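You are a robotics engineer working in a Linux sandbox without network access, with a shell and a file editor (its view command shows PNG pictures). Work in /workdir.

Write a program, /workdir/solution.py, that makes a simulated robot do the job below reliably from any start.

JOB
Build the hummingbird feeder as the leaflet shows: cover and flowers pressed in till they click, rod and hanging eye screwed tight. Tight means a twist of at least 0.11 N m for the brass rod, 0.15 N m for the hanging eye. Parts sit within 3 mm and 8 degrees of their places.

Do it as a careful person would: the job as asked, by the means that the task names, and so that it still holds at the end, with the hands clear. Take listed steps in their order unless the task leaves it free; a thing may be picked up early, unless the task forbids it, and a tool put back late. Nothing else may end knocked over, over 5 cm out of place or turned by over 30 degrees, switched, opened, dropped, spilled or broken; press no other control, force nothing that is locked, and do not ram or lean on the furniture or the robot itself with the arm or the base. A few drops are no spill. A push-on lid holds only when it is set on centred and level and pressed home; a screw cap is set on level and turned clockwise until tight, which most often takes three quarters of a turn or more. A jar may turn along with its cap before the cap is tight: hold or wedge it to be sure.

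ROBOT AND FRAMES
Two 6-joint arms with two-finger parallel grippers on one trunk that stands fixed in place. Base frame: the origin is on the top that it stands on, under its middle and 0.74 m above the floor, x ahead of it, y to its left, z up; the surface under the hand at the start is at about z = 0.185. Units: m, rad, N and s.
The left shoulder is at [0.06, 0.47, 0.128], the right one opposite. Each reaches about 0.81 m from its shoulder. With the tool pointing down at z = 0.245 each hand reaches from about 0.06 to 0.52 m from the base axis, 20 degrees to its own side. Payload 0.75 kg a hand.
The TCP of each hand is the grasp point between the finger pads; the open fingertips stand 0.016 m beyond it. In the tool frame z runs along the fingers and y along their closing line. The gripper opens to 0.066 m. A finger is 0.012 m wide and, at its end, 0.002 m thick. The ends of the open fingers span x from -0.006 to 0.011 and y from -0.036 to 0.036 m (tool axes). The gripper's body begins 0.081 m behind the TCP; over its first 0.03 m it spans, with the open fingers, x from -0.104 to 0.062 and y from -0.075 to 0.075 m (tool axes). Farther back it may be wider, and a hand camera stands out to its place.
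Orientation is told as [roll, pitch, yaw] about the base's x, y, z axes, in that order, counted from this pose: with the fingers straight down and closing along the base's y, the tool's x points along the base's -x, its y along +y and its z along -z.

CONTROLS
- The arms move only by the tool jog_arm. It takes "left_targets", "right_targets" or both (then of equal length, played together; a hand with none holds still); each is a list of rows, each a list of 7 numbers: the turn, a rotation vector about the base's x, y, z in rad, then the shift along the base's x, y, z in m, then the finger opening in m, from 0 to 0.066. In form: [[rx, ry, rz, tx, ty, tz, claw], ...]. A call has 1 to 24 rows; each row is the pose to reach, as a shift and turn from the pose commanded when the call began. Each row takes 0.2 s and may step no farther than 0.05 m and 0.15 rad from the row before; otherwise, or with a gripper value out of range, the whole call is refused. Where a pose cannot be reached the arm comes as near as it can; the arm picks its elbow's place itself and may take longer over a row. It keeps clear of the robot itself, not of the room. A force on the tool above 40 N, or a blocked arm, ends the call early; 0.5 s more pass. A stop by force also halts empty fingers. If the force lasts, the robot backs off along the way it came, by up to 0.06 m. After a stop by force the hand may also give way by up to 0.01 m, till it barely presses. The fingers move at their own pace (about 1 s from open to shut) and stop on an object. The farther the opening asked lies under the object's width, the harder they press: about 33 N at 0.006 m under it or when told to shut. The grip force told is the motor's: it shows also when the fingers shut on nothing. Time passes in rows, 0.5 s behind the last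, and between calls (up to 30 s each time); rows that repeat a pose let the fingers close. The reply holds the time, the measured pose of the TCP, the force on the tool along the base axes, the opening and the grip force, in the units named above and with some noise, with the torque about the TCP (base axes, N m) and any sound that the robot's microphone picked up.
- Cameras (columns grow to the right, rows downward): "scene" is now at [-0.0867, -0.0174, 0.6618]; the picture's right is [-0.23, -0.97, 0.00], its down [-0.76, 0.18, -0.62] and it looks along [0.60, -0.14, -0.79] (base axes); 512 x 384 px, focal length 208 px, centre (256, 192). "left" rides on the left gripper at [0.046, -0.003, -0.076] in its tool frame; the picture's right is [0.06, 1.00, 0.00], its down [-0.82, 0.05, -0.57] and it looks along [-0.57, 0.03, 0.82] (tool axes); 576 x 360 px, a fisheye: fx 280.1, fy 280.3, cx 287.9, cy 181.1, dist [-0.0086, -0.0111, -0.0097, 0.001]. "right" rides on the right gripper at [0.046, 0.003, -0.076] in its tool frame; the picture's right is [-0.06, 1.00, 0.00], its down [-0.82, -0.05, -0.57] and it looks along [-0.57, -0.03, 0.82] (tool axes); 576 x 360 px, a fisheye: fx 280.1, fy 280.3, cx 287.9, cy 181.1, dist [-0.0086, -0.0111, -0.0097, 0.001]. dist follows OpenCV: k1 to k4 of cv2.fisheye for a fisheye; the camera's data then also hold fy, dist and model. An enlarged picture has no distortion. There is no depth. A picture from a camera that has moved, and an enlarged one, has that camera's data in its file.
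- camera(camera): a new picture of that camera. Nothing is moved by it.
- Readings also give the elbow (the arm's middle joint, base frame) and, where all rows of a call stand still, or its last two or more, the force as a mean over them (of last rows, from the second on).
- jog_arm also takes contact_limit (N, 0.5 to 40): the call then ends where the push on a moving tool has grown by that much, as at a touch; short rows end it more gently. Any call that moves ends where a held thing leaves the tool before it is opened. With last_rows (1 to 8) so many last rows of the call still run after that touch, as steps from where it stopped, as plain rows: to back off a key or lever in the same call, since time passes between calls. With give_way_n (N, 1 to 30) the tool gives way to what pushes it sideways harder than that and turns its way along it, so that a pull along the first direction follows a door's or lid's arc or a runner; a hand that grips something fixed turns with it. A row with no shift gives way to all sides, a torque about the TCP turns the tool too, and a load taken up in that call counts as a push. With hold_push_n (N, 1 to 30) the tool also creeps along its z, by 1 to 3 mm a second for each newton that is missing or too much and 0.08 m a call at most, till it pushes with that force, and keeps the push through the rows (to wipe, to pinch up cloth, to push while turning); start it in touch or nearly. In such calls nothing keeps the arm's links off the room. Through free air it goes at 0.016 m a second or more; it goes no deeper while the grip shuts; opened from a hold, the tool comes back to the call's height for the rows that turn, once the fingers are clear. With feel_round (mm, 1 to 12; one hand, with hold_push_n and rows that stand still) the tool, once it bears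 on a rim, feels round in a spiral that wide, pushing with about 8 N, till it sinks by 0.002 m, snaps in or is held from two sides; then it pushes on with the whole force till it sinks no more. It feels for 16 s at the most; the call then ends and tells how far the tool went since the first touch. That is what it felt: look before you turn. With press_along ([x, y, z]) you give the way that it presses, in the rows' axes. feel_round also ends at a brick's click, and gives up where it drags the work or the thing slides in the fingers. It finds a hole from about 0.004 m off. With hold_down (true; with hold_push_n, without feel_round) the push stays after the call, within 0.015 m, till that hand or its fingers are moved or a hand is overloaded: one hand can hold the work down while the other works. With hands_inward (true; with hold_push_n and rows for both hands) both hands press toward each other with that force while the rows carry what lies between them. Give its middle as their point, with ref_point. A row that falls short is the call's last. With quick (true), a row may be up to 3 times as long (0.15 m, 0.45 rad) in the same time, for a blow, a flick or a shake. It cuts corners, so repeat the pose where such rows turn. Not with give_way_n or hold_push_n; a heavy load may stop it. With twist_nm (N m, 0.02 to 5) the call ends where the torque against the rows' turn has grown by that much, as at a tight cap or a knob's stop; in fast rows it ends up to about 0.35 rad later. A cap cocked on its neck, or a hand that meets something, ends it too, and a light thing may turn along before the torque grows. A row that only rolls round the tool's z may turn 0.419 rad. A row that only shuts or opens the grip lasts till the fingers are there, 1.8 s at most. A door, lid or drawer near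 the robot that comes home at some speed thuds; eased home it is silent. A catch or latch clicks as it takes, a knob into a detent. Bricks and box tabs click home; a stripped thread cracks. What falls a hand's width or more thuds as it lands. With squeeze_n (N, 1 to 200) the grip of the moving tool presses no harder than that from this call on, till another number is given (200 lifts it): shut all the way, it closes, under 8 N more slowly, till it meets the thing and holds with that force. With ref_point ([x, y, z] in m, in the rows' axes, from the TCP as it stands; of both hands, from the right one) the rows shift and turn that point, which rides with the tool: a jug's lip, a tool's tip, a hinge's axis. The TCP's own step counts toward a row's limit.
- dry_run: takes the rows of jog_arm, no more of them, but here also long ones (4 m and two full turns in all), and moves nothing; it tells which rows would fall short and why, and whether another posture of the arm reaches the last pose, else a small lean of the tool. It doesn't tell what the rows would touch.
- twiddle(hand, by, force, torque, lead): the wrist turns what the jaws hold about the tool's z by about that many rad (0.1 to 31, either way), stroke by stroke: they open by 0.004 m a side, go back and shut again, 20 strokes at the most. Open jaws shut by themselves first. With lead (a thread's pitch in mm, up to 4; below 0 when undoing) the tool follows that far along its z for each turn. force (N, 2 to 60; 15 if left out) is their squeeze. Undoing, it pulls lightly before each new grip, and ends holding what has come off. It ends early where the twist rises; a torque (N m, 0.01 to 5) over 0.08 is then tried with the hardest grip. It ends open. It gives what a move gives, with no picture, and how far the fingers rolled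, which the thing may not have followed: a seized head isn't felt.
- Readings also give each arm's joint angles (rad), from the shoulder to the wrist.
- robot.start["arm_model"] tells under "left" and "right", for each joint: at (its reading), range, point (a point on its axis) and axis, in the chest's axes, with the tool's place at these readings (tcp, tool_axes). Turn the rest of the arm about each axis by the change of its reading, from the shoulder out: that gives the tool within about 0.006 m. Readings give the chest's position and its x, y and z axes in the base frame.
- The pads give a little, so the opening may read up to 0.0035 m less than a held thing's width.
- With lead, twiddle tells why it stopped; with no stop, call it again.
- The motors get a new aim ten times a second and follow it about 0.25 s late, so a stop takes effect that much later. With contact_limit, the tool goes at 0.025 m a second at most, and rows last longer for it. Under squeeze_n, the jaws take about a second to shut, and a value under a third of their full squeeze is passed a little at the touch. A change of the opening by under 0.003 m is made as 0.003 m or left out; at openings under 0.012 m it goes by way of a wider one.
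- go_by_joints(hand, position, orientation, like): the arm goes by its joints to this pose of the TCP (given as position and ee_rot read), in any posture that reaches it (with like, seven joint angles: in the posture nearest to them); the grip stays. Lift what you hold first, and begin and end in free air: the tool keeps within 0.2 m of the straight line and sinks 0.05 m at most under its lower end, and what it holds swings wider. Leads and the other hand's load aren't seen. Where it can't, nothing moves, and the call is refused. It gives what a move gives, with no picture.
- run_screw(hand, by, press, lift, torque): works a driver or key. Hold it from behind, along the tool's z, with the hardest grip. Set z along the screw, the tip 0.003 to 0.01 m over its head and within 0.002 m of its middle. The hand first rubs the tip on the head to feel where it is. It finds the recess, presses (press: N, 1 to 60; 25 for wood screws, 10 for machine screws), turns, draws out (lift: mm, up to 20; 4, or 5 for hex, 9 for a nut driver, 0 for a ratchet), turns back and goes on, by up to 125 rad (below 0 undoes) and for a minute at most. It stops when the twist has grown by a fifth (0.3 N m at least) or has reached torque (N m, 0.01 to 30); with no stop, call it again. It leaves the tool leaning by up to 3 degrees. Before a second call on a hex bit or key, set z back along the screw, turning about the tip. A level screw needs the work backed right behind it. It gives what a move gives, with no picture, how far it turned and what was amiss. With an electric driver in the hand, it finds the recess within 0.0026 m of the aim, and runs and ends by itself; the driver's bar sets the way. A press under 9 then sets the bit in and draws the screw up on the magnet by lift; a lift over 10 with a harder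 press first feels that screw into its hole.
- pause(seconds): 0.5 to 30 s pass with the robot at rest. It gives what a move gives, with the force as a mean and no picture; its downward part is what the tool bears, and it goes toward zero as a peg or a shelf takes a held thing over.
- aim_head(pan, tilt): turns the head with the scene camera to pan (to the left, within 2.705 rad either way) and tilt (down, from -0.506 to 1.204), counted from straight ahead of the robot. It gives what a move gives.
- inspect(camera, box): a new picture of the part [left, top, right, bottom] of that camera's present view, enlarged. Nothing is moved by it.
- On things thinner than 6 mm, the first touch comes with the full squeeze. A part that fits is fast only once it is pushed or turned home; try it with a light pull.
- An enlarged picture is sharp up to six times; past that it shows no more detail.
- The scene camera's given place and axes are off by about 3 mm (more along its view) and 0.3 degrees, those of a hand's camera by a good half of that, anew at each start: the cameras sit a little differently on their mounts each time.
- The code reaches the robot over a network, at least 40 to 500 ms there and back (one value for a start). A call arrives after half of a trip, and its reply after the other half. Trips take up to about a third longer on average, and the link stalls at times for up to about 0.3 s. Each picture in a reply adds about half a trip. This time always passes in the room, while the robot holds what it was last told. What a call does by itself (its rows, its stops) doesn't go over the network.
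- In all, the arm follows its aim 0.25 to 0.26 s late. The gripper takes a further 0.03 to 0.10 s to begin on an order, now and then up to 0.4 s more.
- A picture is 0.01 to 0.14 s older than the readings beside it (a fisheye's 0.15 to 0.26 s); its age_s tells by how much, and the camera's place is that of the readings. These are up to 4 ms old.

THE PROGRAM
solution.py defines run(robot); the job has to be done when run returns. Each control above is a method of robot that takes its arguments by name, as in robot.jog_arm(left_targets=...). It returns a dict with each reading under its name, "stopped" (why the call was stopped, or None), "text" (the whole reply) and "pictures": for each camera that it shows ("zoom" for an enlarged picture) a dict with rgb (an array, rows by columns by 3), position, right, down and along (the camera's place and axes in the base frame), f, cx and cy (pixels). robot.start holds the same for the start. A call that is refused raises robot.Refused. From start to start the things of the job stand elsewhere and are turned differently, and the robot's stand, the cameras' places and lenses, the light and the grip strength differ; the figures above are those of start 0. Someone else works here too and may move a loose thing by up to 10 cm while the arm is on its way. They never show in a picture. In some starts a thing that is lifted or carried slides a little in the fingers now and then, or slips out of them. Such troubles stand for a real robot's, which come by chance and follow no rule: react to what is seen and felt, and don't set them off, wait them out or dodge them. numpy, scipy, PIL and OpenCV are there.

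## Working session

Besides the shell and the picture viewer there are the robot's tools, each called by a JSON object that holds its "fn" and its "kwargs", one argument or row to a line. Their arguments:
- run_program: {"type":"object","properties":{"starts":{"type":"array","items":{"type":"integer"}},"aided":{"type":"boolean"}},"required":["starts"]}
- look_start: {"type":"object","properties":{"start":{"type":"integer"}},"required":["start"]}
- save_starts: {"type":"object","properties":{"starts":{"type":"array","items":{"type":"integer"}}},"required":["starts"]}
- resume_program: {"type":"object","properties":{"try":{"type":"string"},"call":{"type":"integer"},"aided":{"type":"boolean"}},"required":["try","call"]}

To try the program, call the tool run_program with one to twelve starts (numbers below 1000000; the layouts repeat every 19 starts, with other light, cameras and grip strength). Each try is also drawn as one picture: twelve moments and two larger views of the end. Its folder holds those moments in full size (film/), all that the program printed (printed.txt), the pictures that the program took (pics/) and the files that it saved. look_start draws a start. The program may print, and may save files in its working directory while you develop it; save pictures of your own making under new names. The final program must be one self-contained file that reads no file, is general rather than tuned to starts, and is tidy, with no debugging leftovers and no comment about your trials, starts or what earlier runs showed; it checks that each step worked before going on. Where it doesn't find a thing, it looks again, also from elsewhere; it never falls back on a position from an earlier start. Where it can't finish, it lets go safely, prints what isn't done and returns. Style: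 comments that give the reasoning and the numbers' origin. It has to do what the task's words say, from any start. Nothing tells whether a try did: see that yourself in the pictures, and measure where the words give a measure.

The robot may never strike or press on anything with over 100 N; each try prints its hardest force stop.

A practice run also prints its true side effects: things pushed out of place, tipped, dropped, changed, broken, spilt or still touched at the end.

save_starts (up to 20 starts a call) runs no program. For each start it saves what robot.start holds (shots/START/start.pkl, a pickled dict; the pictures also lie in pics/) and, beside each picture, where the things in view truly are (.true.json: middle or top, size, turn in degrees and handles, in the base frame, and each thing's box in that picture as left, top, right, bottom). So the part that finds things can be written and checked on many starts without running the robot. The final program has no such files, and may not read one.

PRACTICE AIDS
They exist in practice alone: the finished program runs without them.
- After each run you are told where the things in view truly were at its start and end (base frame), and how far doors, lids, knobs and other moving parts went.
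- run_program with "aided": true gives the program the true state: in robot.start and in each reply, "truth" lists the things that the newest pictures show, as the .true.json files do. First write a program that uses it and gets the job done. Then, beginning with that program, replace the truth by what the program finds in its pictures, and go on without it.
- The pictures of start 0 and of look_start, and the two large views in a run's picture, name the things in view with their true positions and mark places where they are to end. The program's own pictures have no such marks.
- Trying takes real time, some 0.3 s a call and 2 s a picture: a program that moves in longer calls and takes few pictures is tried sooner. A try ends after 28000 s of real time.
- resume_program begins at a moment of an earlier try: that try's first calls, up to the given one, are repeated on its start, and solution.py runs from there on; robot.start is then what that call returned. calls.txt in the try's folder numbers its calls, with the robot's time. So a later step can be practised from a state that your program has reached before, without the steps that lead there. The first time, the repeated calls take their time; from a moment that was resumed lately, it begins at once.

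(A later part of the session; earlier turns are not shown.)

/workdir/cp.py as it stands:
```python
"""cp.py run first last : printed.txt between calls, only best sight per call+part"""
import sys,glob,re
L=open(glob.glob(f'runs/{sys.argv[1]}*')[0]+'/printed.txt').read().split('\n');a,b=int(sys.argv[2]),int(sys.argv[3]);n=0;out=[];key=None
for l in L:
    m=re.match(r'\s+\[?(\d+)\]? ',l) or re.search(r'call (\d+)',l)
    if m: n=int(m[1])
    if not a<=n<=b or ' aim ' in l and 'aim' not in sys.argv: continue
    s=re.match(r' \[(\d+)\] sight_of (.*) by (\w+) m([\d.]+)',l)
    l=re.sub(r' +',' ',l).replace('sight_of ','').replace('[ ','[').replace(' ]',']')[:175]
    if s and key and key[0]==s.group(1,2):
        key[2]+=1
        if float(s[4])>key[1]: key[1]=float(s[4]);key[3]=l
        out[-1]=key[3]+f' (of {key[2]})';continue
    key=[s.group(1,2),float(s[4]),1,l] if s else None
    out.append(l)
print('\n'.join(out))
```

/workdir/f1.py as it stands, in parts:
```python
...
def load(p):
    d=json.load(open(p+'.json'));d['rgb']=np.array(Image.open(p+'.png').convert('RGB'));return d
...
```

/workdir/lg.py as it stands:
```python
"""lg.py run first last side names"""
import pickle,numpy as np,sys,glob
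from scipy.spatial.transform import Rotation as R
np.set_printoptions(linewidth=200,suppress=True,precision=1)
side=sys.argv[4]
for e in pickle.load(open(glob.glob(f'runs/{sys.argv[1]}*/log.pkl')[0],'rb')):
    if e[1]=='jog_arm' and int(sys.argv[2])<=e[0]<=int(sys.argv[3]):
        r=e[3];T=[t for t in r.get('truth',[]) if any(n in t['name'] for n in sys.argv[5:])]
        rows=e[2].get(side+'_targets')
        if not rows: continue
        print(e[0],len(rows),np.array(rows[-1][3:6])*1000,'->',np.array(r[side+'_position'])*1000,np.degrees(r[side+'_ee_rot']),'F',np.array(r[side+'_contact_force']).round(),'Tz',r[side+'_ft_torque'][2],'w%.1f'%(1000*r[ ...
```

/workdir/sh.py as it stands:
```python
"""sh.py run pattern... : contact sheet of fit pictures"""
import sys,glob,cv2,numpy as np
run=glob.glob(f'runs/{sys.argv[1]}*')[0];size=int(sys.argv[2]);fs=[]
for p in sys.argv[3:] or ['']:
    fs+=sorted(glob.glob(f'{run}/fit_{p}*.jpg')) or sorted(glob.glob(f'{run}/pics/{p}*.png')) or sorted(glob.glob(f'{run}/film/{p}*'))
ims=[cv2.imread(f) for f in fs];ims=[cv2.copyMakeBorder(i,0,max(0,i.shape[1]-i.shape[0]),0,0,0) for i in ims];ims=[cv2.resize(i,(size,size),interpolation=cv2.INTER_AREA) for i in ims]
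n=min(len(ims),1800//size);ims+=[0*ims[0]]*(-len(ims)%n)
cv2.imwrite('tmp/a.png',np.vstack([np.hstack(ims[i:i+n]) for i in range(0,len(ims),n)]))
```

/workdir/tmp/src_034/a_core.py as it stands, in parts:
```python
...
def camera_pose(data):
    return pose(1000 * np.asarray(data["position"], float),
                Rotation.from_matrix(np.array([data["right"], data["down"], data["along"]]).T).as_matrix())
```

```bash
cd /workdir; python3 lg.py 040_start11 36 56 right basin; python3 sh.py 040_start11 440 038_ 041_ 051_ 055_ 090_ 105_
```

```text
36 3 [0. 0. 0.] -> [569.  -97.8  55.6] [ -0.3 -24.1  30.3] F [16. 13. -0.] Tz -0.01 w15.0 | 573 -99 33 y-11.0 t0 
37 4 [-0.2 -0.3 33.8] -> [568.9 -97.7  80.6] [ -0.2 -23.7  30.1] F [ -1.   0. -11.] Tz 0.03 w15.0 | 572 -99 58 y-11.0 t0 
39 11 [-180.6   25.9  -42.1] -> [391.1 -70.6  75.7] [ -0.8 -23.8  51.7] F [3. 1. 4.] Tz 0.0 w15.0 | 395 -71 49 y9.0 t0 
44 4 [-1.  -1.9 -3.6] -> [390.6 -70.7  76. ] [ -1.  -23.9  52.3] F [8. 9. 0.] Tz 0.02 w14.8 | 394 -71 49 y9.0 t0 
45 5 [ 0.7  1.  53. ] -> [389.4 -71.1 113.8] [ -1.  -23.7  52.6] F [  1.  -0. -11.] Tz -0.03 w14.8 | 393 -72 87 y9.0 t0 
46 9 [178.8 -28.5 -47.8] -> [566.6 -97.9  82.8] [ -0.3 -23.8  30.5] F [-21. -16.  -4.] Tz 0.09 w15.0 | 570 -99 56 y-13.0 t0 
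49 9 [-180.4   20.4   23.7] -> [390.4 -77.  109.5] [ -0.7 -24.1  51.6] F [12. 14. -3.] Tz -0.03 w15.0 | 394 -77 83 y9.0 t0 
52 6 [ -2.4  -2.8 -44. ] -> [390.7 -75.9  83.5] [ -1.  -24.5  52.1] F [2. 3. 5.] Tz 0.0 w14.8 | 394 -76 57 y9.0 t0 
53 6 [ 1.3  1.7 12.6] -> [391.  -76.   83.3] [ -1.1 -24.4  52.2] F [-3. -5. -5.] Tz 0.01 w30.8 | 395 -76 33 y9.0 t0 
54 5 [ 0.1 -0.  51.9] -> [391.4 -74.8 125.9] [ -1.1 -24.7  52.3] F [-2.  0. -9.] Tz -0.02 w30.8 | 395 -76 33 y9.0 t0 
```

View /workdir/tmp/a.png

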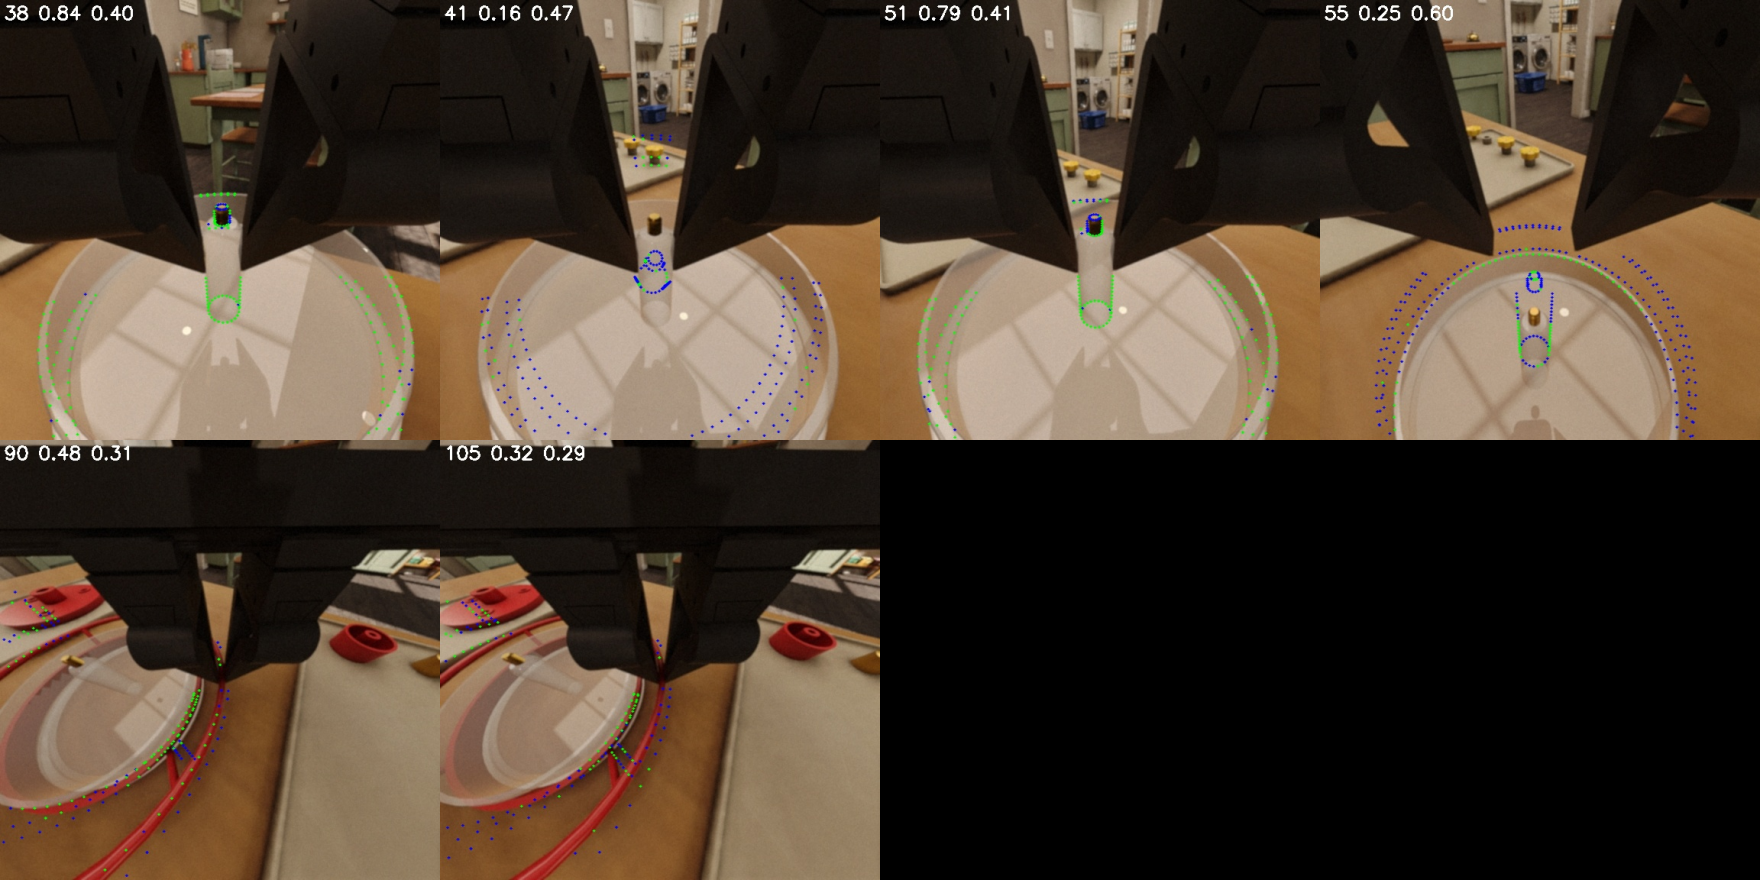

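```bash
cd /workdir; grep -n "^## " runs/040_start11/printed.txt | tr '\n' ';' | cut -c1-900; echo; python3 cp.py 040_start11 127 165 | cut -c1-150;  grep -n -B12 -A6 "Trying to screw" runs/040_start11/printed.txt | cut -c1-190
```

```text
1:## 0 find the parts call 0 t 0.0;3:## 1 calibrate the arms call 13 t 12.6;9:## 2 draw the basin near call 23 t 62.3;28:## 2 draw the basin near call 48 t 108.9;33:## 2 draw the basin near call 65 t 137.9;35:## 3 put on the perch ring call 65 t 137.9;70:## 3 put on the perch ring call 97 t 204.5;100:## 4 press on the cover call 108 t 228.2;113:## 4 press on the cover call 137 t 279.6;133:## 5 bring the feeder near the flowers call 173 t 346.7;143:## 6 press in a flower call 196 t 383.6;159:## 7 press in a flower call 227 t 435.8;175:## 8 press in a flower call 261 t 490.9;191:## 9 bring the feeder near the rod call 293 t 544.4;209:## 10 set the rod on call 331 t 619.6;224:## 11 screw the rod tight call 357 t 665.2;240:## 11 screw the rod tight call 413 t 806.3;265:## 12 put on the moat cup call 486 t 993.5;281:## 13 set the eye on call 516 t 1043.5;296:## 14 screw the eye tight call 540

 [127] jog_arm stopped in row 6 (left hand): the held thing left the tool; the commanded pose i 
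Trying to press on the cover: the left arm was stopped: stopped in row 6 (left hand): the held thing left the tool; the commanded pose is now the meas
!! recover None call 127
## 4 press on the cover call 137 t 279.6
 [140] basin by left m0.88 s0.75 at [388.2 -77.9 0.4] moved [-1.9 -0.6 0.2] [-0.2 0.1 0.]
 [141] basin by left m0.90 s0.77 at [388.1 -78. 0.3] moved [0. -0.1 -0.1] [-0.1 0. 0.]
 [142] perch ring by head m0.71 s0.53 at [390.7 -74.7 7.] moved [2.6 3.2 -0.] [0. 0. -0.5]
 [145] cover by left m0.91 s0.89 at [428.5 149.6 9.7] moved [-4.6 -6. 8.3] [-2.4 0.1 -2.2]
 [148] cover by left m0.89 s0.78 at [430.5 150.8 8.2] moved [2. 1.2 -1.5] [-2.4 -0. 0.]
 152 grasp l tilt22 [427.1 153.8 40.7] [15.8 -14.6] F [-8. 6. 2.] Tz -0.05 roll 0.024 w 32.1 | 435 152 8 y93.0 t3
 [154] cover by left m0.96 s0.42 at [431.3 151.5 35.6] moved [0.9 0.2 -0.6] [-2.7 -0.1 0.1]
 [157] cover by left m0.89 s0.37 at [389.5 -79.4 70.8] moved [-0. 0. -0.] [0.1 -0. -0.]
 [158] perch ring by head m0.69 s0.60 at [390.8 -74.8 7.] moved [2.7 3.1 -0.] [0. -0. -0.5]
 [163] jog_arm ['the left upper arm leant on something, up to 7 N']
 163 bring l tilt19 [384.7 -74.7 76.8] [14.3 -12.7] F [-15. 28. -6.] Tz -0.03 roll -0.298 w 32.1 | 394 -78 44 y89.0 t1 | 395 -78 0 y9.0 t0
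226-   363 aim r tilt1 [ 419.4 -345.4  102.6] [-0.6  0.4] F [ 2.  2. -1.] Tz -0.02 roll -2.782 w 45.7 | 419 -345 6 y-30.0 t0
227-   365 aim r tilt2 [ 418.8 -345.5   96.3] [-1.6  0. ] F [-2. -0. -5.] Tz 0.04 roll -2.780 w 45.7 | 419 -345 6 y-30.0 t0
228-   372 roll r tilt2 [ 419.5 -342.8   93.3] [-1.9  0.6] F [-4. -0. 12.] Tz 0.09 roll 2.538 w 20.7 | 420 -345 68 y126.0 t1 | 591 -412 5 y92.0 t0 | 420 -345 34 y50.0 t0
229- [376] sight_of cover by right m0.61 s0.80 at [ 419.1 -343.8   29.9] moved [ 0.7 -0.9  0.2] [ 0.3  0.1 -0.5]
230-   377 aim r tilt0 [ 419.5 -346.5   92.9] [-0.1 -0.1] F [15.  4. -0.] Tz -0.07 roll -2.776 w 45.7 | 420 -346 6 y-31.0 t0
231-   377 aim r tilt0 [ 419.5 -346.5   92.9] [-0.1 -0.1] F [15.  4. -0.] Tz -0.07 roll -2.776 w 45.7 | 420 -346 6 y-31.0 t0
232-   384 roll r tilt0 [ 416.5 -345.7   91.3] [-0.  -0.1] F [ 6.  2. 13.] Tz 0.05 roll 2.547 w 20.7 | 418 -347 68 y-175.0 t0 | 591 -412 5 y92.0 t0 | 418 -347 33 y50.0 t0
233- [388] sight_of cover by right m0.61 s0.79 at [ 417.  -345.5   30.1] moved [-2.1 -1.7  0.1] [ 0.3  0.1 -0.2]
234-   392 aim r tilt1 [ 420.1 -346.2  100.9] [ 1.1 -0. ] F [ 0. -1. -1.] Tz 0.03 roll -2.749 w 45.7 | 418 -347 6 y-31.0 t0
235-   393 aim r tilt0 [ 419.5 -346.3   93.7] [ 0.2 -0.3] F [-6. -3.  2.] Tz 0.01 roll -2.750 w 45.7 | 418 -347 6 y-31.0 t0
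236-   398 roll r tilt0 [ 419.1 -342.9   92.3] [-0.1  0.3] F [-7. -2.  9.] Tz -0.01 roll 2.546 w 20.7 | 419 -347 68 y-116.0 t1 | 591 -412 5 y92.0 t0 | 419 -347 34 y47.0 t0
237- [402] sight_of cover by right m0.35 s0.76 at [ 417.9 -346.1   30.7] moved [ 0.9 -0.5  0.7] [ 0.4 -1.  -0.9]
238:Trying to screw the rod tight: the cover isn't where it should be.
239-!! recover cover call 402
240-## 11 screw the rod tight call 413 t 806.3
241- [418] sight_of cover by right m0.56 s0.77 at [ 418.  -345.8   29.9] moved [-2.9 -1.7  2.4] [ 0.5  0.1 -0.7]
242-   420 aim r tilt0 [ 420.9 -344.1   94.7] [-0.2  0.3] F [ 1.  1. -1.] Tz 0.0 roll -2.776 w 45.7 | 419 -347 6 y-33.0 t0
243-   421 aim r tilt0 [ 421.  -344.2   93.6] [-0.4  0.3] F [-6. -3.  3.] Tz 0.0 roll -2.779 w 45.7 | 419 -347 6 y-33.0 t0
244-   429 roll r tilt1 [ 421.8 -341.1   90.3] [-0.6  0.7] F [-11.  -4.   9.] Tz 0.08 roll 2.543 w 20.7 | 422 -344 66 y-54.0 t0 | 592 -412 5 y92.0 t0 | 422 -344 34 y46.0 t0
```

```bash
cd /workdir; grep -n "^## " runs/040_start9/printed.txt | tr '\n' ';' | cut -c1-900; echo; python3 cp.py 040_start9 13 100 | cut -c1-150 | head -30;  grep -n -B14 -A10 "can't reach" runs/040_start9/printed.txt | cut -c1-170 | head -70
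```

```text
1:## 0 find the parts call 0 t 0.0;3:## 1 calibrate the arms call 13 t 9.0;12:## 1 calibrate the arms call 87 t 154.4;18:## 2 draw the basin near call 99 t 183.0;28:## 3 put on the perch ring call 121 t 210.3;66:## 4 press on the cover call 151 t 252.6;85:## 5 bring the feeder near the flowers call 188 t 301.0;87:## 6 press in a flower call 188 t 301.0;103:## 7 press in a flower call 212 t 333.4;113:## 7 press in a flower call 234 t 360.7;117:## 7 press in a flower call 241 t 370.0;127:## 8 press in a flower call 258 t 393.9;143:## 9 bring the feeder near the rod call 286 t 438.8;169:## 10 set the rod on call 306 t 483.2;184:## 11 screw the rod tight call 331 t 516.8;221:## 12 put on the moat cup call 442 t 749.0;225:## 12 put on the moat cup call 456 t 770.4;241:## 13 set the eye on call 481 t 805.8;256:## 14 screw the eye tight call 507 t 845.4;

== 0 at call 13
## 1 calibrate the arms call 13 t 9.0
 [16] perch ring by right m0.93 s0.82 at [405.5 -241.3 4.3] moved [-1.8 11.5 2.7] [3. 0.9 -0.1]
 [17] perch ring by right m0.93 s0.82 at [407.8 -251.5 4.2] moved [-0.1 0.2 1.1] [0.2 0. 0.1]
 [22] cover by left m0.95 s0.94 at [433.9 271.9 3.7] moved [6.2 1.8 1.9] [2.2 -0.1 0.7]
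 [23] cover by left m0.93 s0.94 at [434.7 267.1 4.6] moved [0. -0. -0.] [0.1 0. -0.]
Trying to calibrate the arms: can't find the flower.
!! recover None call 41
Trying to calibrate the arms: can't find the flower.
!! recover None call 69
## 1 calibrate the arms call 87 t 154.4
 [92] perch ring by right m0.90 s0.90 at [410.2 -250.8 4.8] moved [2.3 1. 0.7] [0.3 -0.3 0.2]
 [93] perch ring by right m0.90 s0.90 at [409.6 -252.2 4.7] moved [-0.2 0.1 0.] [0.2 -0.1 0.2]
 [98] cover by left m0.96 s0.94 at [434.1 266.3 4.2] moved [-0.6 -0.6 -0.5] [0. 0. -0.]
 [99] cover by left m0.97 s0.94 at [434.6 266.1 4.7] moved [0.4 -0.2 0.5] [-0. -0. 0.]
== 1 at call 99
## 2 draw the basin near call 99 t 183.0
96-   202 aim l tilt9 [444.9  32.7  89.1] [ 7.8 -5. ] F [ 8. -8.  2.] Tz 0.0 roll -0.371 w 27.4 | 394 25 0 y171.0 t0
97-   203 bring l tilt7 [443.2  35.2  61.8] [ 6.  -2.9] F [-17.  20.  -3.] Tz -0.05 roll -0.371 w 27.4 | 394 25 0 y171.0 t0
98- [204] sight_of flower by left m0.84 s0.84 at [444.1  32.9  34.4] moved [-0.1  0.1  0.1] [ 0.  -0.   0.1]
99-   204 insert l tilt7 [443.2  34.6  61.5] [ 6.  -2.9] F [-17.  20.  -3.] Tz -0.05 roll -0.371 w 27.4 | 394 25 0 y171.0 t0
100-   [209] jog_arm  ['heard: snap']
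101-   209 press l tilt7 [443.2  34.8  60.2] [ 6. -3.] F [ 4. -4. 20.] Tz 0.03 roll -0.372 w 27.4 | 394 25 0 y171.0 t0
102-== 6 at call 212
103-## 7 press in a flower call 212 t 333.4
104- [215] sight_of flower by left m0.88 s1.00 at [593.4 274.3   9.3] moved [ 8.2 -3.1  3.1] [-0.1  0.   0.9]
105- [218] sight_of flower by left m0.95 s1.00 at [594.8 274.3   9.5] moved [ 1.4 -0.   0.2] [0.1 0.  0. ]
106-   221 aim l tilt0 [594.  274.6  34.7] [-0.1  0.1] F [21. -8.  1.] Tz 0.05 roll -0.426 w 43.0 | 394 25 0 y171.0 t0
107-   223 aim l tilt1 [594.7 274.   40.6] [ 0.6 -0.4] F [ 7. -4.  1.] Tz 0.01 roll -0.426 w 43.0 | 394 25 0 y171.0 t0
108-   225 grasp l tilt0 [593.1 274.7  33.5] [-0.2 -0. ] F [11. -4.  6.] Tz 0.0 roll -0.426 w 27.1
109- [227] sight_of flower by left m0.86 s0.85 at [594.  273.4  42.5] moved [ 0.  -1.   0.7] [0.4 0.4 0.2]
110:Trying to press in a flower: the left hand can't reach the flower's seat.
111-!! recover None call 227
112- [232] sight_of flower by left m0.87 s0.85 at [594.3 274.8  41. ] moved [ 0.   0.1 -0. ] [ 0.1 -0.1 -0. ]
113-## 7 press in a flower call 234 t 360.7
114:Trying to press in a flower: the left hand can't reach the flower's seat.
115-!! recover None call 234
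116- [239] sight_of flower by left m0.85 s0.85 at [595.5 273.5  43.9] moved [-0.   0.1  0. ] [ 0.2  0.1 -0.1]
117-## 7 press in a flower call 241 t 370.0
118- [244] sight_of flower by left m0.85 s0.85 at [368.6  56.5  61.8] moved [0.1 0.1 0.1] [ 0.1 -0.3  0.2]
119- [244] sight_of cover by left m0.84 s0.40 at [395.8  23.6  28.2] moved [-1.8  0.4  0.4] [-0. -0. -0.]
120-   247 aim l tilt2 [366.9  60.1  87.1] [ 0.  -1.8] F [-6.  7. -4.] Tz 0.01 roll 0.443 w 27.1 | 394 25 0 y171.0 t0
121-   248 bring l tilt2 [365.8  62.4  60.1] [-1.7  0.7] F [-8. 12.  0.] Tz -0.03 roll 0.442 w 27.1 | 394 24 0 y171.0 t0
122- [250] sight_of flower by left m0.89 s0.85 at [364.3  60.1  34.2] moved [0.  0.1 0.1] [ 0.1 -0.2 -0. ]
123-   250 insert l tilt2 [365.8  61.2  58.1] [-1.8  0.7] F [-11.  16.   1.] Tz 0.0 roll 0.442 w 27.0 | 394 24 0 y171.0 t0
124-   [255] jog_arm  ['heard: snap']
```

```bash
cd /workdir; grep -h -n "leant\|lean on\|rammed\|touched" runs/*/printed.txt | cut -c1-160 | head -20; grep -l "leant" runs/*/printed.txt; python3 - <<'E'
import pickle,numpy as np
L=pickle.load(open('runs/040_start11/log.pkl','rb'))
for e in L:
    if e[1]=='jog_arm' and 159<=e[0]<=172:
        r=e[3];print(e[0],np.round(r['left_elbow'],3),np.round(r['left_joint angles'],2),r['left_position'],r['left_contact_force'],[l for l in r['text'].split('\n') if 'lean' in l])
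E
ls runs/040_start11 runs/040_start11/film; python3 -c "
import json;d=json.load(open('/workdir/shots/11/pics/000_scene.true.json'));print([(t['name'],t.get('centre',t.get('top')),t.get('size')) for t in (d if isinstance(d,list) else d['things'])])"
```

```text
126:   [163] jog_arm  ['the left upper arm leant on something, up to 7 N']
runs/040_start11/printed.txt
159 [0.184 0.238 0.284] [ 1.08  0.84  0.    0.71 -0.15  1.2   0.3 ] [0.3852, -0.0814, 0.1071] [-8.7, 17.2, -6.0] []
160 [0.184 0.238 0.284] [ 1.08  0.84  0.    0.71 -0.14  1.21  0.3 ] [0.3837, -0.0799, 0.1058] [-6.4, 12.1, -5.4] []
161 [0.184 0.238 0.284] [ 1.08  0.84  0.    0.71 -0.15  1.19  0.3 ] [0.385, -0.0823, 0.1064] [8.5, -16.7, 3.1] []
162 [0.184 0.238 0.284] [ 1.08  0.84  0.    0.72 -0.15  1.2   0.3 ] [0.3845, -0.081, 0.1047] [0.1, 2.7, -3.3] []
163 [0.187 0.233 0.273] [ 1.08  0.88  0.    0.71 -0.15  1.2   0.3 ] [0.385, -0.0793, 0.0814] [-14.9, 28.0, -5.7] ['the left upper arm leant on something, up to 7 N']
164 [0.188 0.231 0.269] [ 1.08  0.89  0.    0.73 -0.15  1.18  0.31] [0.3854, -0.0802, 0.069] [2.5, -3.4, 5.1] []
165 [0.188 0.231 0.269] [ 1.08  0.9   0.    0.73 -0.15  1.17  0.31] [0.3853, -0.08, 0.067] [-0.4, -1.1, 7.6] []
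167 [0.188 0.231 0.269] [ 1.08  0.9   0.    0.73 -0.15  1.17  0.31] [0.3855, -0.0805, 0.0667] [-6.6, 12.7, 6.4] []
168 [0.188 0.23  0.267] [ 1.08  0.9   0.    0.72 -0.15  1.18  0.31] [0.3858, -0.0808, 0.0664] [-12.3, 22.9, 6.9] []
169 [0.188 0.23  0.267] [ 1.08  0.9   0.    0.72 -0.15  1.18  0.31] [0.3856, -0.081, 0.0658] [-5.2, 8.8, 13.8] []
170 [0.188 0.23  0.267] [ 1.08  0.9   0.    0.72 -0.15  1.18  0.31] [0.3854, -0.0806, 0.0649] [7.0, -14.9, 22.1] []
171 [0.188 0.23  0.267] [ 1.08  0.9   0.    0.72 -0.15  1.17  0.31] [0.3859, -0.0808, 0.0651] [11.5, -21.8, 6.1] []
172 [0.189 0.23  0.268] [ 1.08  0.9   0.    0.72 -0.15  1.17  0.31] [0.3864, -0.0808, 0.0651] [3.9, -9.4, 2.0] []
runs/040_start11:
calls.txt
film
film.png
fit_016_ring.jpg
fit_017_ring.jpg
fit_022_cover.jpg
fit_023_cover.jpg
fit_028_basin.jpg
fit_031_basin.jpg
fit_038_basin.jpg
fit_041_basin.jpg
fit_048_basin.jpg
fit_051_basin.jpg
fit_055_basin.jpg
fit_068_ring.jpg
fit_071_ring.jpg
fit_078_ring.jpg
fit_081_basin.jpg
fit_081_ring.jpg
fit_090_ring.jpg
fit_097_ring.jpg
fit_100_basin.jpg
fit_100_ring.jpg
fit_105_ring.jpg
fit_108_basin.jpg
fit_108_ring.jpg
fit_113_basin.jpg
fit_114_basin.jpg
fit_115_ring.jpg
fit_118_cover.jpg
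fit_121_cover.jpg
fit_126_cover.jpg
fit_140_basin.jpg
fit_141_basin.jpg
fit_142_ring.jpg
fit_145_cover.jpg
fit_148_cover.jpg
fit_154_cover.jpg
fit_157_cover.jpg
fit_158_ring.jpg
fit_166_cover.jpg
fit_176_cover.jpg
fit_179_cover.jpg
fit_189_cover.jpg
fit_192_cover.jpg
fit_196_cover.jpg
fit_199_flower.jpg
fit_202_flower.jpg
fit_207_flower.jpg
fit_210_cover.jpg
fit_210_flower.jpg
fit_218_flower.jpg
fit_230_flower.jpg
fit_233_flower.jpg
fit_241_flower.jpg
fit_244_cover.jpg
fit_244_flower.jpg
fit_252_flower.jpg
fit_264_flower.jpg
fit_267_flower.jpg
fit_275_flower.jpg
fit_278_cover.jpg
fit_278_flower.jpg
fit_283_flower.jpg
fit_296_cover.jpg
fit_299_cover.jpg
fit_304_cover.jpg
fit_307_cover.jpg
fit_311_cover.jpg
fit_316_cover.jpg
fit_319_cover.jpg
fit_324_cover.jpg
fit_327_cover.jpg
fit_331_cover.jpg
fit_334_rod.jpg
fit_337_rod.jpg
fit_342_rod.jpg
fit_345_cover.jpg
fit_345_rod.jpg
fit_355_cover.jpg
fit_360_cover.jpg
fit_376_cover.jpg
fit_388_cover.jpg
fit_402_cover.jpg
fit_418_cover.jpg
fit_433_cover.jpg
fit_446_cover.jpg
fit_462_cover.jpg
fit_473_cover.jpg
fit_490_cup.jpg
fit_493_cup.jpg
fit_500_cup.jpg
fit_503_cover.jpg
fit_503_cup.jpg
fit_513_cup.jpg
fit_516_cover.jpg
fit_516_cup.jpg
fit_519_eye.jpg
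fit_522_eye.jpg
fit_527_eye.jpg
fit_530_cover.jpg
fit_530_eye.jpg
fit_538_cover.jpg
fit_543_cover.jpg
fit_556_cover.jpg
fit_569_cover.jpg
fit_582_cover.jpg
fit_593_cover.jpg
fit_607_cover.jpg
fit_617_cover.jpg
fit_628_cover.jpg
log.pkl
pics
printed.txt
solution.py
state_0.bin
state_1.bin
state_10.bin
state_11.bin
state_12.bin
state_13.bin
state_14.bin
state_2.bin
state_3.bin
state_4.bin
state_5.bin
state_6.bin
state_7.bin
state_8.bin
state_9.bin

runs/040_start11/film:
00_0s.png
01_57s.png
02_105s.png
03_157s.png
04_226s.png
05_311s.png
06_479s.png
07_663s.png
08_824s.png
09_964s.png
10_1189s.png
11_1327s.png
[('nectar basin', [0.572, -0.097, 0.033], [0.152, 0.152, 0.065]), ('perch ring', [0.421, -0.345, 0.02], [0.2, 0.2, 0.03]), ('ant moat cup', [0.584, -0.28, 0.018], [0.048, 0.048, 0.026]), ('feeder cover', [0.422, 0.202, 0.02], [0.148, 0.148, 0.03]), ('flower port', [0.58, 0.137, 0.019], [0.029, 0.029, 0.023]), ('flower port', [0.582, 0.197, 0.019], [0.029, 0.029, 0.023]), ('flower port', [0.577, 0.289, 0.017], [0.029, 0.029, 0.023]), ('brass rod', [0.589, -0.352, 0.057], [0.022, 0.022, 0.103]), ('hanging eye', [0.591, -0.412, 0.029], [0.033, 0.022, 0.047]), ('feeder leaflet', [0.178, 0.032, 0.133], [0.42, 0.193, 0.265]), ('flower tray', [0.462, 0.201, 0.009], [0.23, 0.33, 0.017]), ('perch tray', [0.471, -0.344, 0.007], [0.23, 0.33, 0.013])]
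```

```bash
cd /workdir; python3 - <<'E'
import json,glob
for f in sorted(glob.glob('shots/*/pics/000_scene.true.json'),key=lambda s:int(s.split('/')[1])):
    d=json.load(open(f));d=d if isinstance(d,list) else d['things']
    g={t['name']:t for t in d}
    l=g.get('feeder leaflet')
    print(f.split('/')[1],l and (l['centre'],l['size'],l.get('yaw'),l.get('tilt')),'basin',g.get('nectar basin',{}).get('centre'),'cover',g.get('feeder cover',{}).get('centre'),'ring',g.get('perch ring',{}).get('centre'))
import cv2,numpy as np
a=cv2.imread('runs/040_start11/film/05_311s.png');b=cv2.imread('shots/11/pics/000_scene.png');print(a.shape,b.shape)
b=cv2.resize(b,(int(b.shape[1]*a.shape[0]/b.shape[0]),a.shape[0]))
cv2.imwrite('tmp/a.png',np.hstack([a,b]))
E
```

```text
0 None basin [0.46, -0.089, 0.033] cover [0.431, 0.142, 0.02] ring [0.421, -0.327, 0.02]
1 ([0.18, 0.04, 0.133], [0.42, 0.193, 0.265], 90.0, 0) basin [0.478, 0.047, 0.033] cover [0.427, 0.292, 0.02] ring [0.408, -0.211, 0.02]
2 ([0.183, 0.095, 0.133], [0.42, 0.193, 0.265], 91.0, 0) basin [0.465, 0.037, 0.033] cover [0.436, 0.292, 0.02] ring [0.432, -0.251, 0.02]
3 ([0.181, 0.048, 0.133], [0.42, 0.193, 0.265], 91.0, 0) basin [0.569, 0.005, 0.033] cover [0.451, 0.237, 0.02] ring [0.418, -0.283, 0.02]
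4 None basin [0.172, 0.009, 0.033] cover [0.027, 0.245, 0.02] ring [0.018, -0.215, 0.02]
5 ([0.18, -0.01, 0.133], [0.42, 0.193, 0.265], 90.0, 0) basin [0.489, -0.014, 0.033] cover [0.425, 0.24, 0.02] ring [0.427, -0.27, 0.02]
6 ([0.18, -0.01, 0.133], [0.42, 0.193, 0.265], 90.0, 0) basin [0.532, -0.008, 0.033] cover [0.422, 0.24, 0.02] ring [0.415, -0.245, 0.02]
7 ([0.18, 0.003, 0.133], [0.42, 0.193, 0.265], 94.0, 0) basin [0.499, 0.063, 0.033] cover [0.445, 0.304, 0.02] ring [0.429, -0.225, 0.02]
8 ([0.179, -0.003, 0.133], [0.42, 0.193, 0.265], 88.0, 0) basin [0.498, -0.035, 0.033] cover [0.435, 0.245, 0.02] ring [0.42, -0.27, 0.02]
9 ([0.179, 0.052, 0.133], [0.42, 0.193, 0.265], 90.0, 0) basin [0.564, 0.014, 0.033] cover [0.432, 0.267, 0.02] ring [0.41, -0.254, 0.02]
10 None basin [0.466, 0.003, 0.033] cover [0.441, 0.305, 0.02] ring [0.421, -0.247, 0.02]
11 ([0.178, 0.032, 0.133], [0.42, 0.193, 0.265], 90.0, 0) basin [0.572, -0.097, 0.033] cover [0.422, 0.202, 0.02] ring [0.421, -0.345, 0.02]
12 ([0.182, -0.035, 0.133], [0.42, 0.193, 0.265], 90.0, 0) basin [0.468, 0.004, 0.033] cover [0.434, 0.258, 0.02] ring [0.414, -0.249, 0.02]
13 ([0.2, -0.105, 0.133], [0.42, 0.193, 0.265], 89.0, 0) basin [0.474, -0.035, 0.033] cover [0.431, 0.253, 0.02] ring [0.444, -0.293, 0.02]
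14 ([0.178, 0.063, 0.133], [0.42, 0.193, 0.265], 88.0, 0) basin [0.518, -0.029, 0.033] cover [0.42, 0.258, 0.02] ring [0.435, -0.292, 0.02]
15 ([0.18, -0.01, 0.133], [0.42, 0.193, 0.265], 90.0, 0) basin [0.518, -0.047, 0.033] cover [0.433, 0.203, 0.02] ring [0.425, -0.317, 0.02]
18 ([0.18, -0.031, 0.133], [0.42, 0.193, 0.265], 90.0, 0) basin [0.476, 0.061, 0.033] cover [0.425, 0.293, 0.02] ring [0.418, -0.22, 0.02]
(400, 640, 3) (384, 512, 3)
```

View /workdir/tmp/a.png

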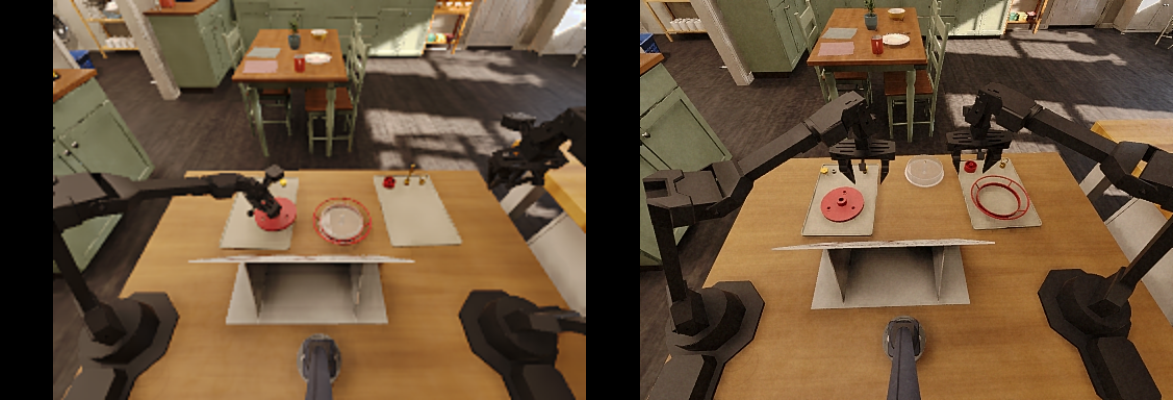

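```bash
cd /workdir; cat > i2.py <<'E'
from dev import *
import json
d=json.load(open('shots/11/pics/000_scene.json'));C=camera_pose(d);print(C[:3,3])
def at(u,v,z):
    r=C[:3,:3]@[u-d['cx'],v-d['cy'],d['f']];return C[:3,3]+r*(z-C[2,3])/r[2]
im=cv2.imread('shots/11/pics/000_scene.png')
print(at(134,248,265),at(355,242,265),at(173,308,5),at(329,303,5))
L=pickle.load(open('runs/040_start11/log.pkl','rb'));last=None
for e in L:
    if e[1]!='sight':
        for t in e[3].get('truth',[]):
            if 'leaflet' in t['name'] and (t['centre'],t['yaw'])!=last: last=(t['centre'],t['yaw']);print(e[0],last,t.get('tilt'))
m=pickle.load(open('shots/11/start.pkl','rb'))['arm_model']['left'];print(m)
cv2.imwrite('tmp/a.png',cv2.resize(im[200:340,110:380],None,fx=4,fy=4,interpolation=cv2.INTER_CUBIC))
E
python3 i2.py; ls runs/040_start11/*.png
```

```text
[-84.8  -2.2 661.6]
[100.47 219.96 265.  ] [ 100.12 -195.8   265.  ] [ 49.25 212.2    5.  ] [  48.93 -200.71    5.  ]
1 ([0.178, 0.032, 0.133], 90.0) 0
163 ([0.175, 0.032, 0.133], 90.0) 0
164 ([0.174, 0.032, 0.133], 90.0) 0
{'at': [0.94038, 0.477, 0.00017, 0.93061, 0.00175, 1.74725, 0.93794], 'range': [[-3.05433, 3.05433], [-1.81514, 1.22173], [0.0, 0.0], [0.03491, 3.10669], [-3.05433, 3.05433], [-1.8326, 2.19911], [-3.05433, 3.05433]], 'point': [[0.06, 0.47, -0.048], [0.06, 0.47, 0.0], [0.06, 0.47, 0.0], [0.1724, 0.316, 0.2392], [0.2887, 0.1566, 0.2717], [0.3469, 0.0769, 0.2879], [0.3459, 0.0779, 0.1832]], 'axis': [[0.0, 0.0, -1.0], [0.8078, 0.5894, 0.0], [0.0, 0.0, 0.0], [0.8078, 0.5894, 0.0], [-0.5816, 0.7971, -0.1624], [0.808, 0.5892, -0.0017], [0.0093, -0.0098, 0.9999]], 'slides': [False, False, False, False, False, False, False], 'tcp': [0.3451, 0.0788, 0.0882], 'tool_axes': [[-1.0, 0.002, 0.0085], [0.002, 1.0, 0.0098], [-0.0085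, 0.0098, -0.9999]]}
runs/040_start11/film.png
```

View /workdir/runs/040_start11/film.png

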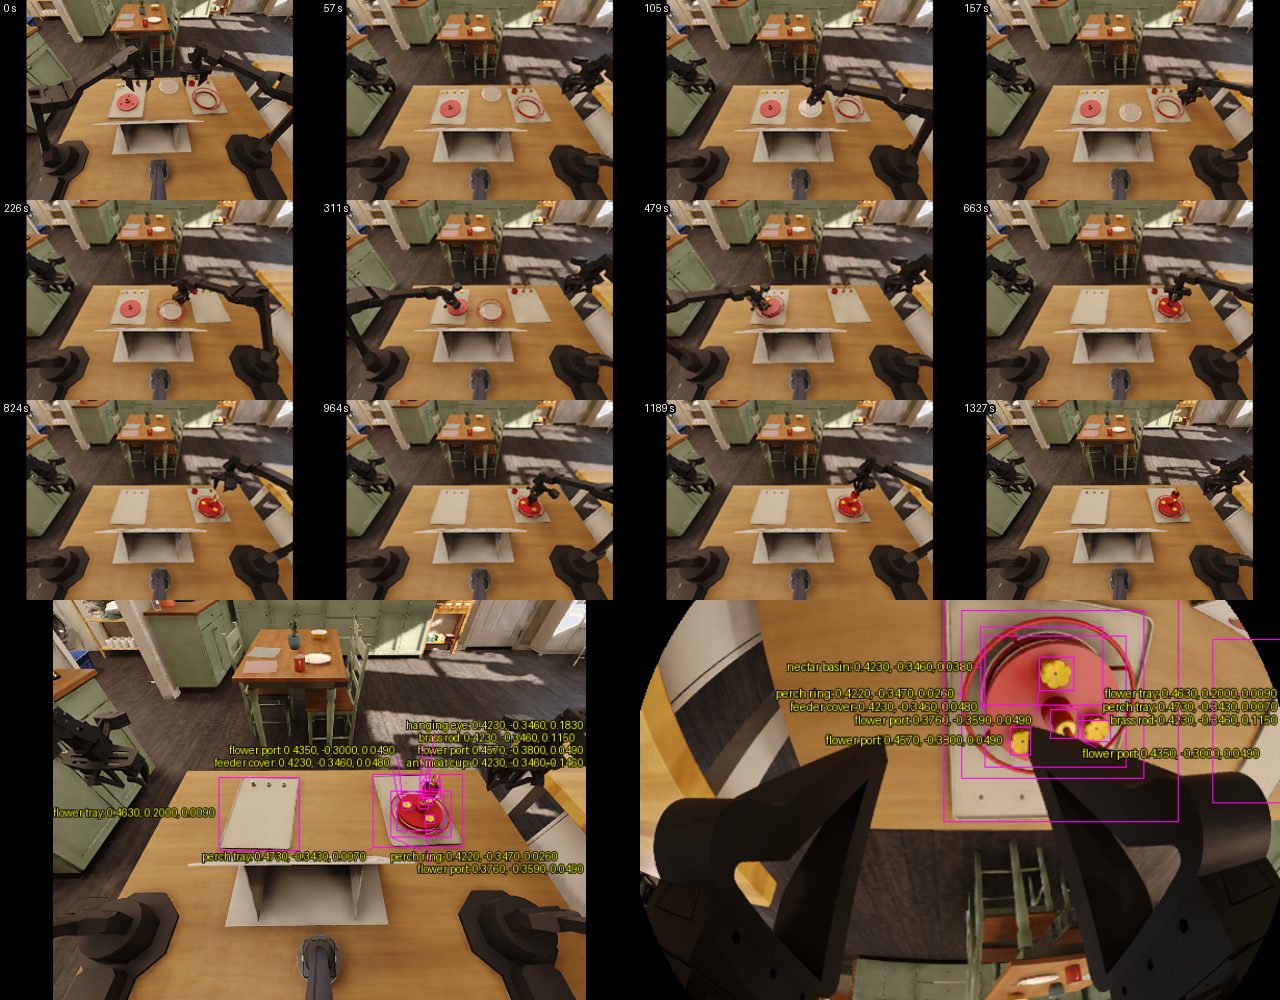

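View /workdir/tmp/a.png

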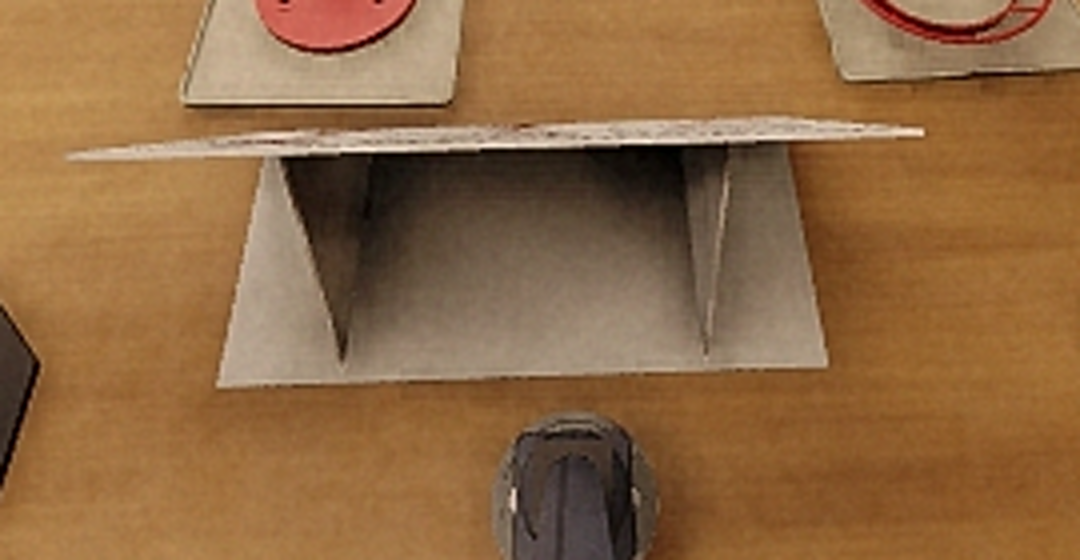

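```bash
cd /workdir; sed -i 's/^print(at(134.*/print(at(128.6,238,265),at(340.8,232,265),at(166,296,5),at(316,291,5))/' i2.py; python3 i2.py | head -2
```

```text
[-84.8  -2.2 661.6]
[121.43 236.52 265.  ] [ 121.97 -174.39  265.  ] [ 79.49 236.95   5.  ] [  80.05 -171.96    5.  ]
```

```bash
cd /workdir; python3 - <<'E'
from dev import *
import json
d=json.load(open('shots/11/pics/000_scene.json'));C=camera_pose(d)
def at(u,v,z):
    r=C[:3,:3]@[u-d['cx'],v-d['cy'],d['f']];return C[:3,3]+r*(z-C[2,3])/r[2]-[178,32,0]
for nm,(u,v),zs in (('ribL',(343,360),[5]),('ribLtop',(280,158),[150,175,200,225]),('ribR',(708,352),[5]),('ribRtop',(728,147),[150,175,200,225]),('plate',(218,386),[3]),('plate',(828,366),[3]),('plate',(268,160),[3]),('top',(68,160),[262]),('top',(924,135),[262])):
    print(nm,[at(110+u/4,200+v/4,z) for z in zs])
E
python3 sh.py 040_start11 590 376_ 402_ 418_; grep -h "sight_of cover by right" runs/040_start{0,2,4,9}/printed.txt | awk '{print $6}' | tr '\n' ' '
```

```text
ribL [array([-85.43, 126.42,   5.  ])]
ribLtop [array([ -4.67, 145.68, 150.  ]), array([-17.29, 136.89, 175.  ]), array([-29.9, 128.1, 200. ]), array([-42.52, 119.31, 225.  ])]
ribR [array([ -87.73, -125.27,    5.  ])]
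ribRtop [array([  -5.52, -131.52,  150.  ]), array([ -18.09, -126.76,  175.  ]), array([ -30.67, -122.01,  200.  ]), array([ -43.24, -117.25,  225.  ])]
plate [array([-99.16, 209.48,   3.  ])]
plate [array([ -98.82, -206.97,    3.  ])]
plate [array([ 68.04, 206.57,   3.  ])]
top [array([-59.18, 208.06, 262.  ])]
top [array([ -58.28, -207.08,  262.  ])]
m0.83 m0.81 m0.81 m0.80 m0.81 m0.81 m0.65 m0.70 m0.70 m0.70 m0.70 m0.68 m0.69 m0.68 m0.68 m0.81 m0.79 m0.81 m0.80 m0.80 m0.80 m0.84 m0.88 m0.76 m0.84 m0.82 m0.81 m0.82 m0.80 m0.81 m0.80 m0.77 m0.79 m0.78 m0.77 m0.76 m0.76 m0.71 m0.31 m0.35 m0.24 m0.19 m0.18 m0.15 m0.15 m0.17 m0.80 m0.84 m0.59 m0.67 m0.65 m0.67 m0.65 m0.66 m0.65 m0.65 m0.64 m0.82 m0.78 m0.84 m0.72 m0.81 m0.79 m0.80 m0.79 m0.80 m0.81 m0.79 m0.81 m0.83 m0.80 m0.82 m0.75 m0.81 m0.78 m0.63 m0.69 m0.69 m0.68 m0.67 m0.65 m0.67 m0.65 m0.66 m0.78 m0.80 m0.78 m0.80 m0.82 m0.85 m0.79 m0.83 m0.85 m0.82 m0.83 m0.82 m0.83 m0.83 m0.82 m0.80 m0.70 m0.72 m0.72 m0.35 m0.25 m0.31 m0.14 m0.15 m0.17 m0.15 m0.65 m0.26 m0.31 m0.19 m0.23 m0.14 m0.15 m0.13 m0.17 m0.80 m0.80 m0.64 m0.67 m0.65 m0.65 m0.62 m0.63 m0.65 m0.64 m0.66 m0.74 m0.77 m0.82 m0.70 m0.76 m0.76 m0.79 m0.79 m0.79 m0.75 m0.77 m0.77 
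```

View /workdir/tmp/a.png

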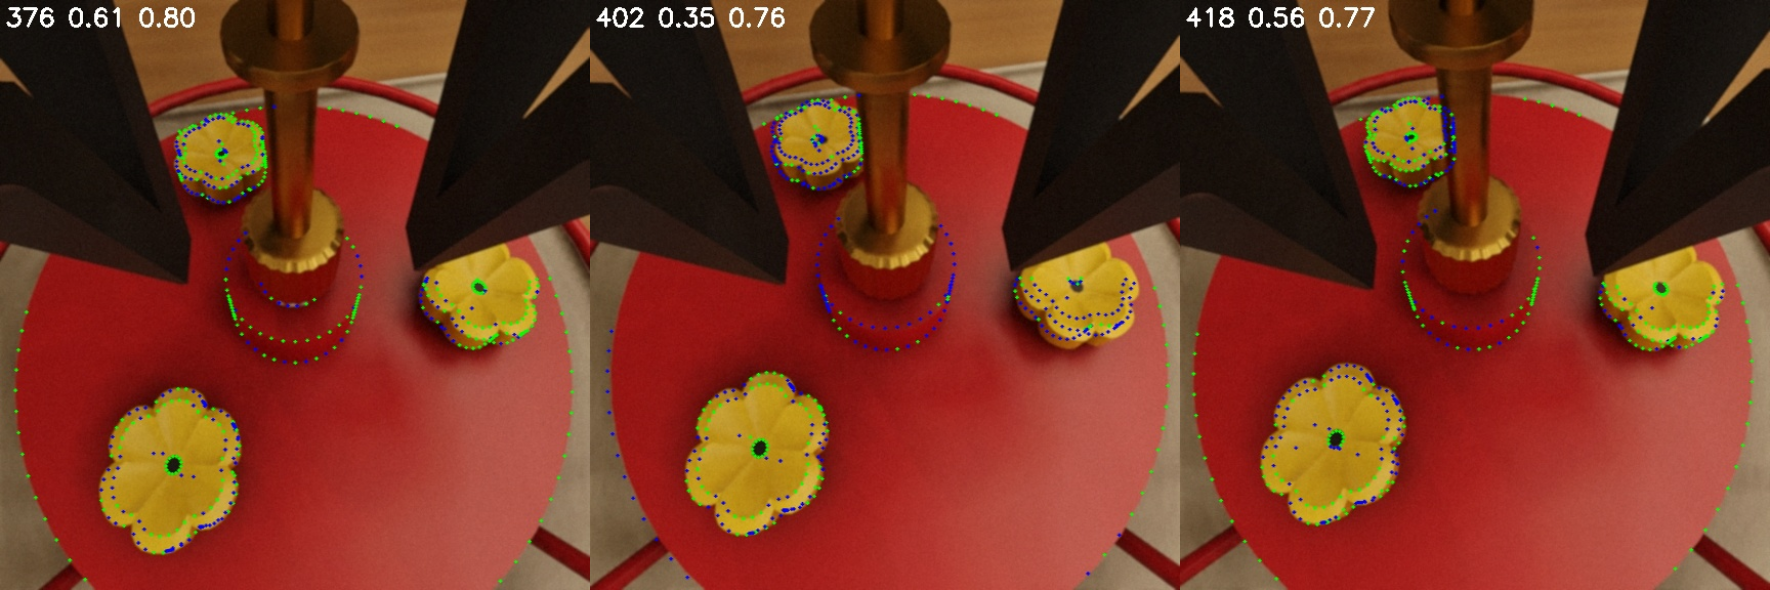

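```bash
cd /workdir; cat h3.py
```

```text
from f4 import *
np.set_printoptions(linewidth=220,suppress=True,precision=0)
L=chain([(sys.argv[1],int(sys.argv[4]))]);D={d[0]:d for d in rows_of(L)}
for n,name,k,rep in L:
    d=D.get(n)
    if d and d[1]==sys.argv[2] and n>=int(sys.argv[3]):
        extra=[l for l in rep['text'].split('\n') if not l.startswith(('t:','left','right','chest','head pan'))]
        print(n,name[:3],len(k.get(d[1]+'_targets',[])),'q',d[2]*1e3,'dq',d[3]*1e3,'lag',d[4]*1e3,'F',d[5],rep['t'],str(extra)[:90] if extra else '')
```

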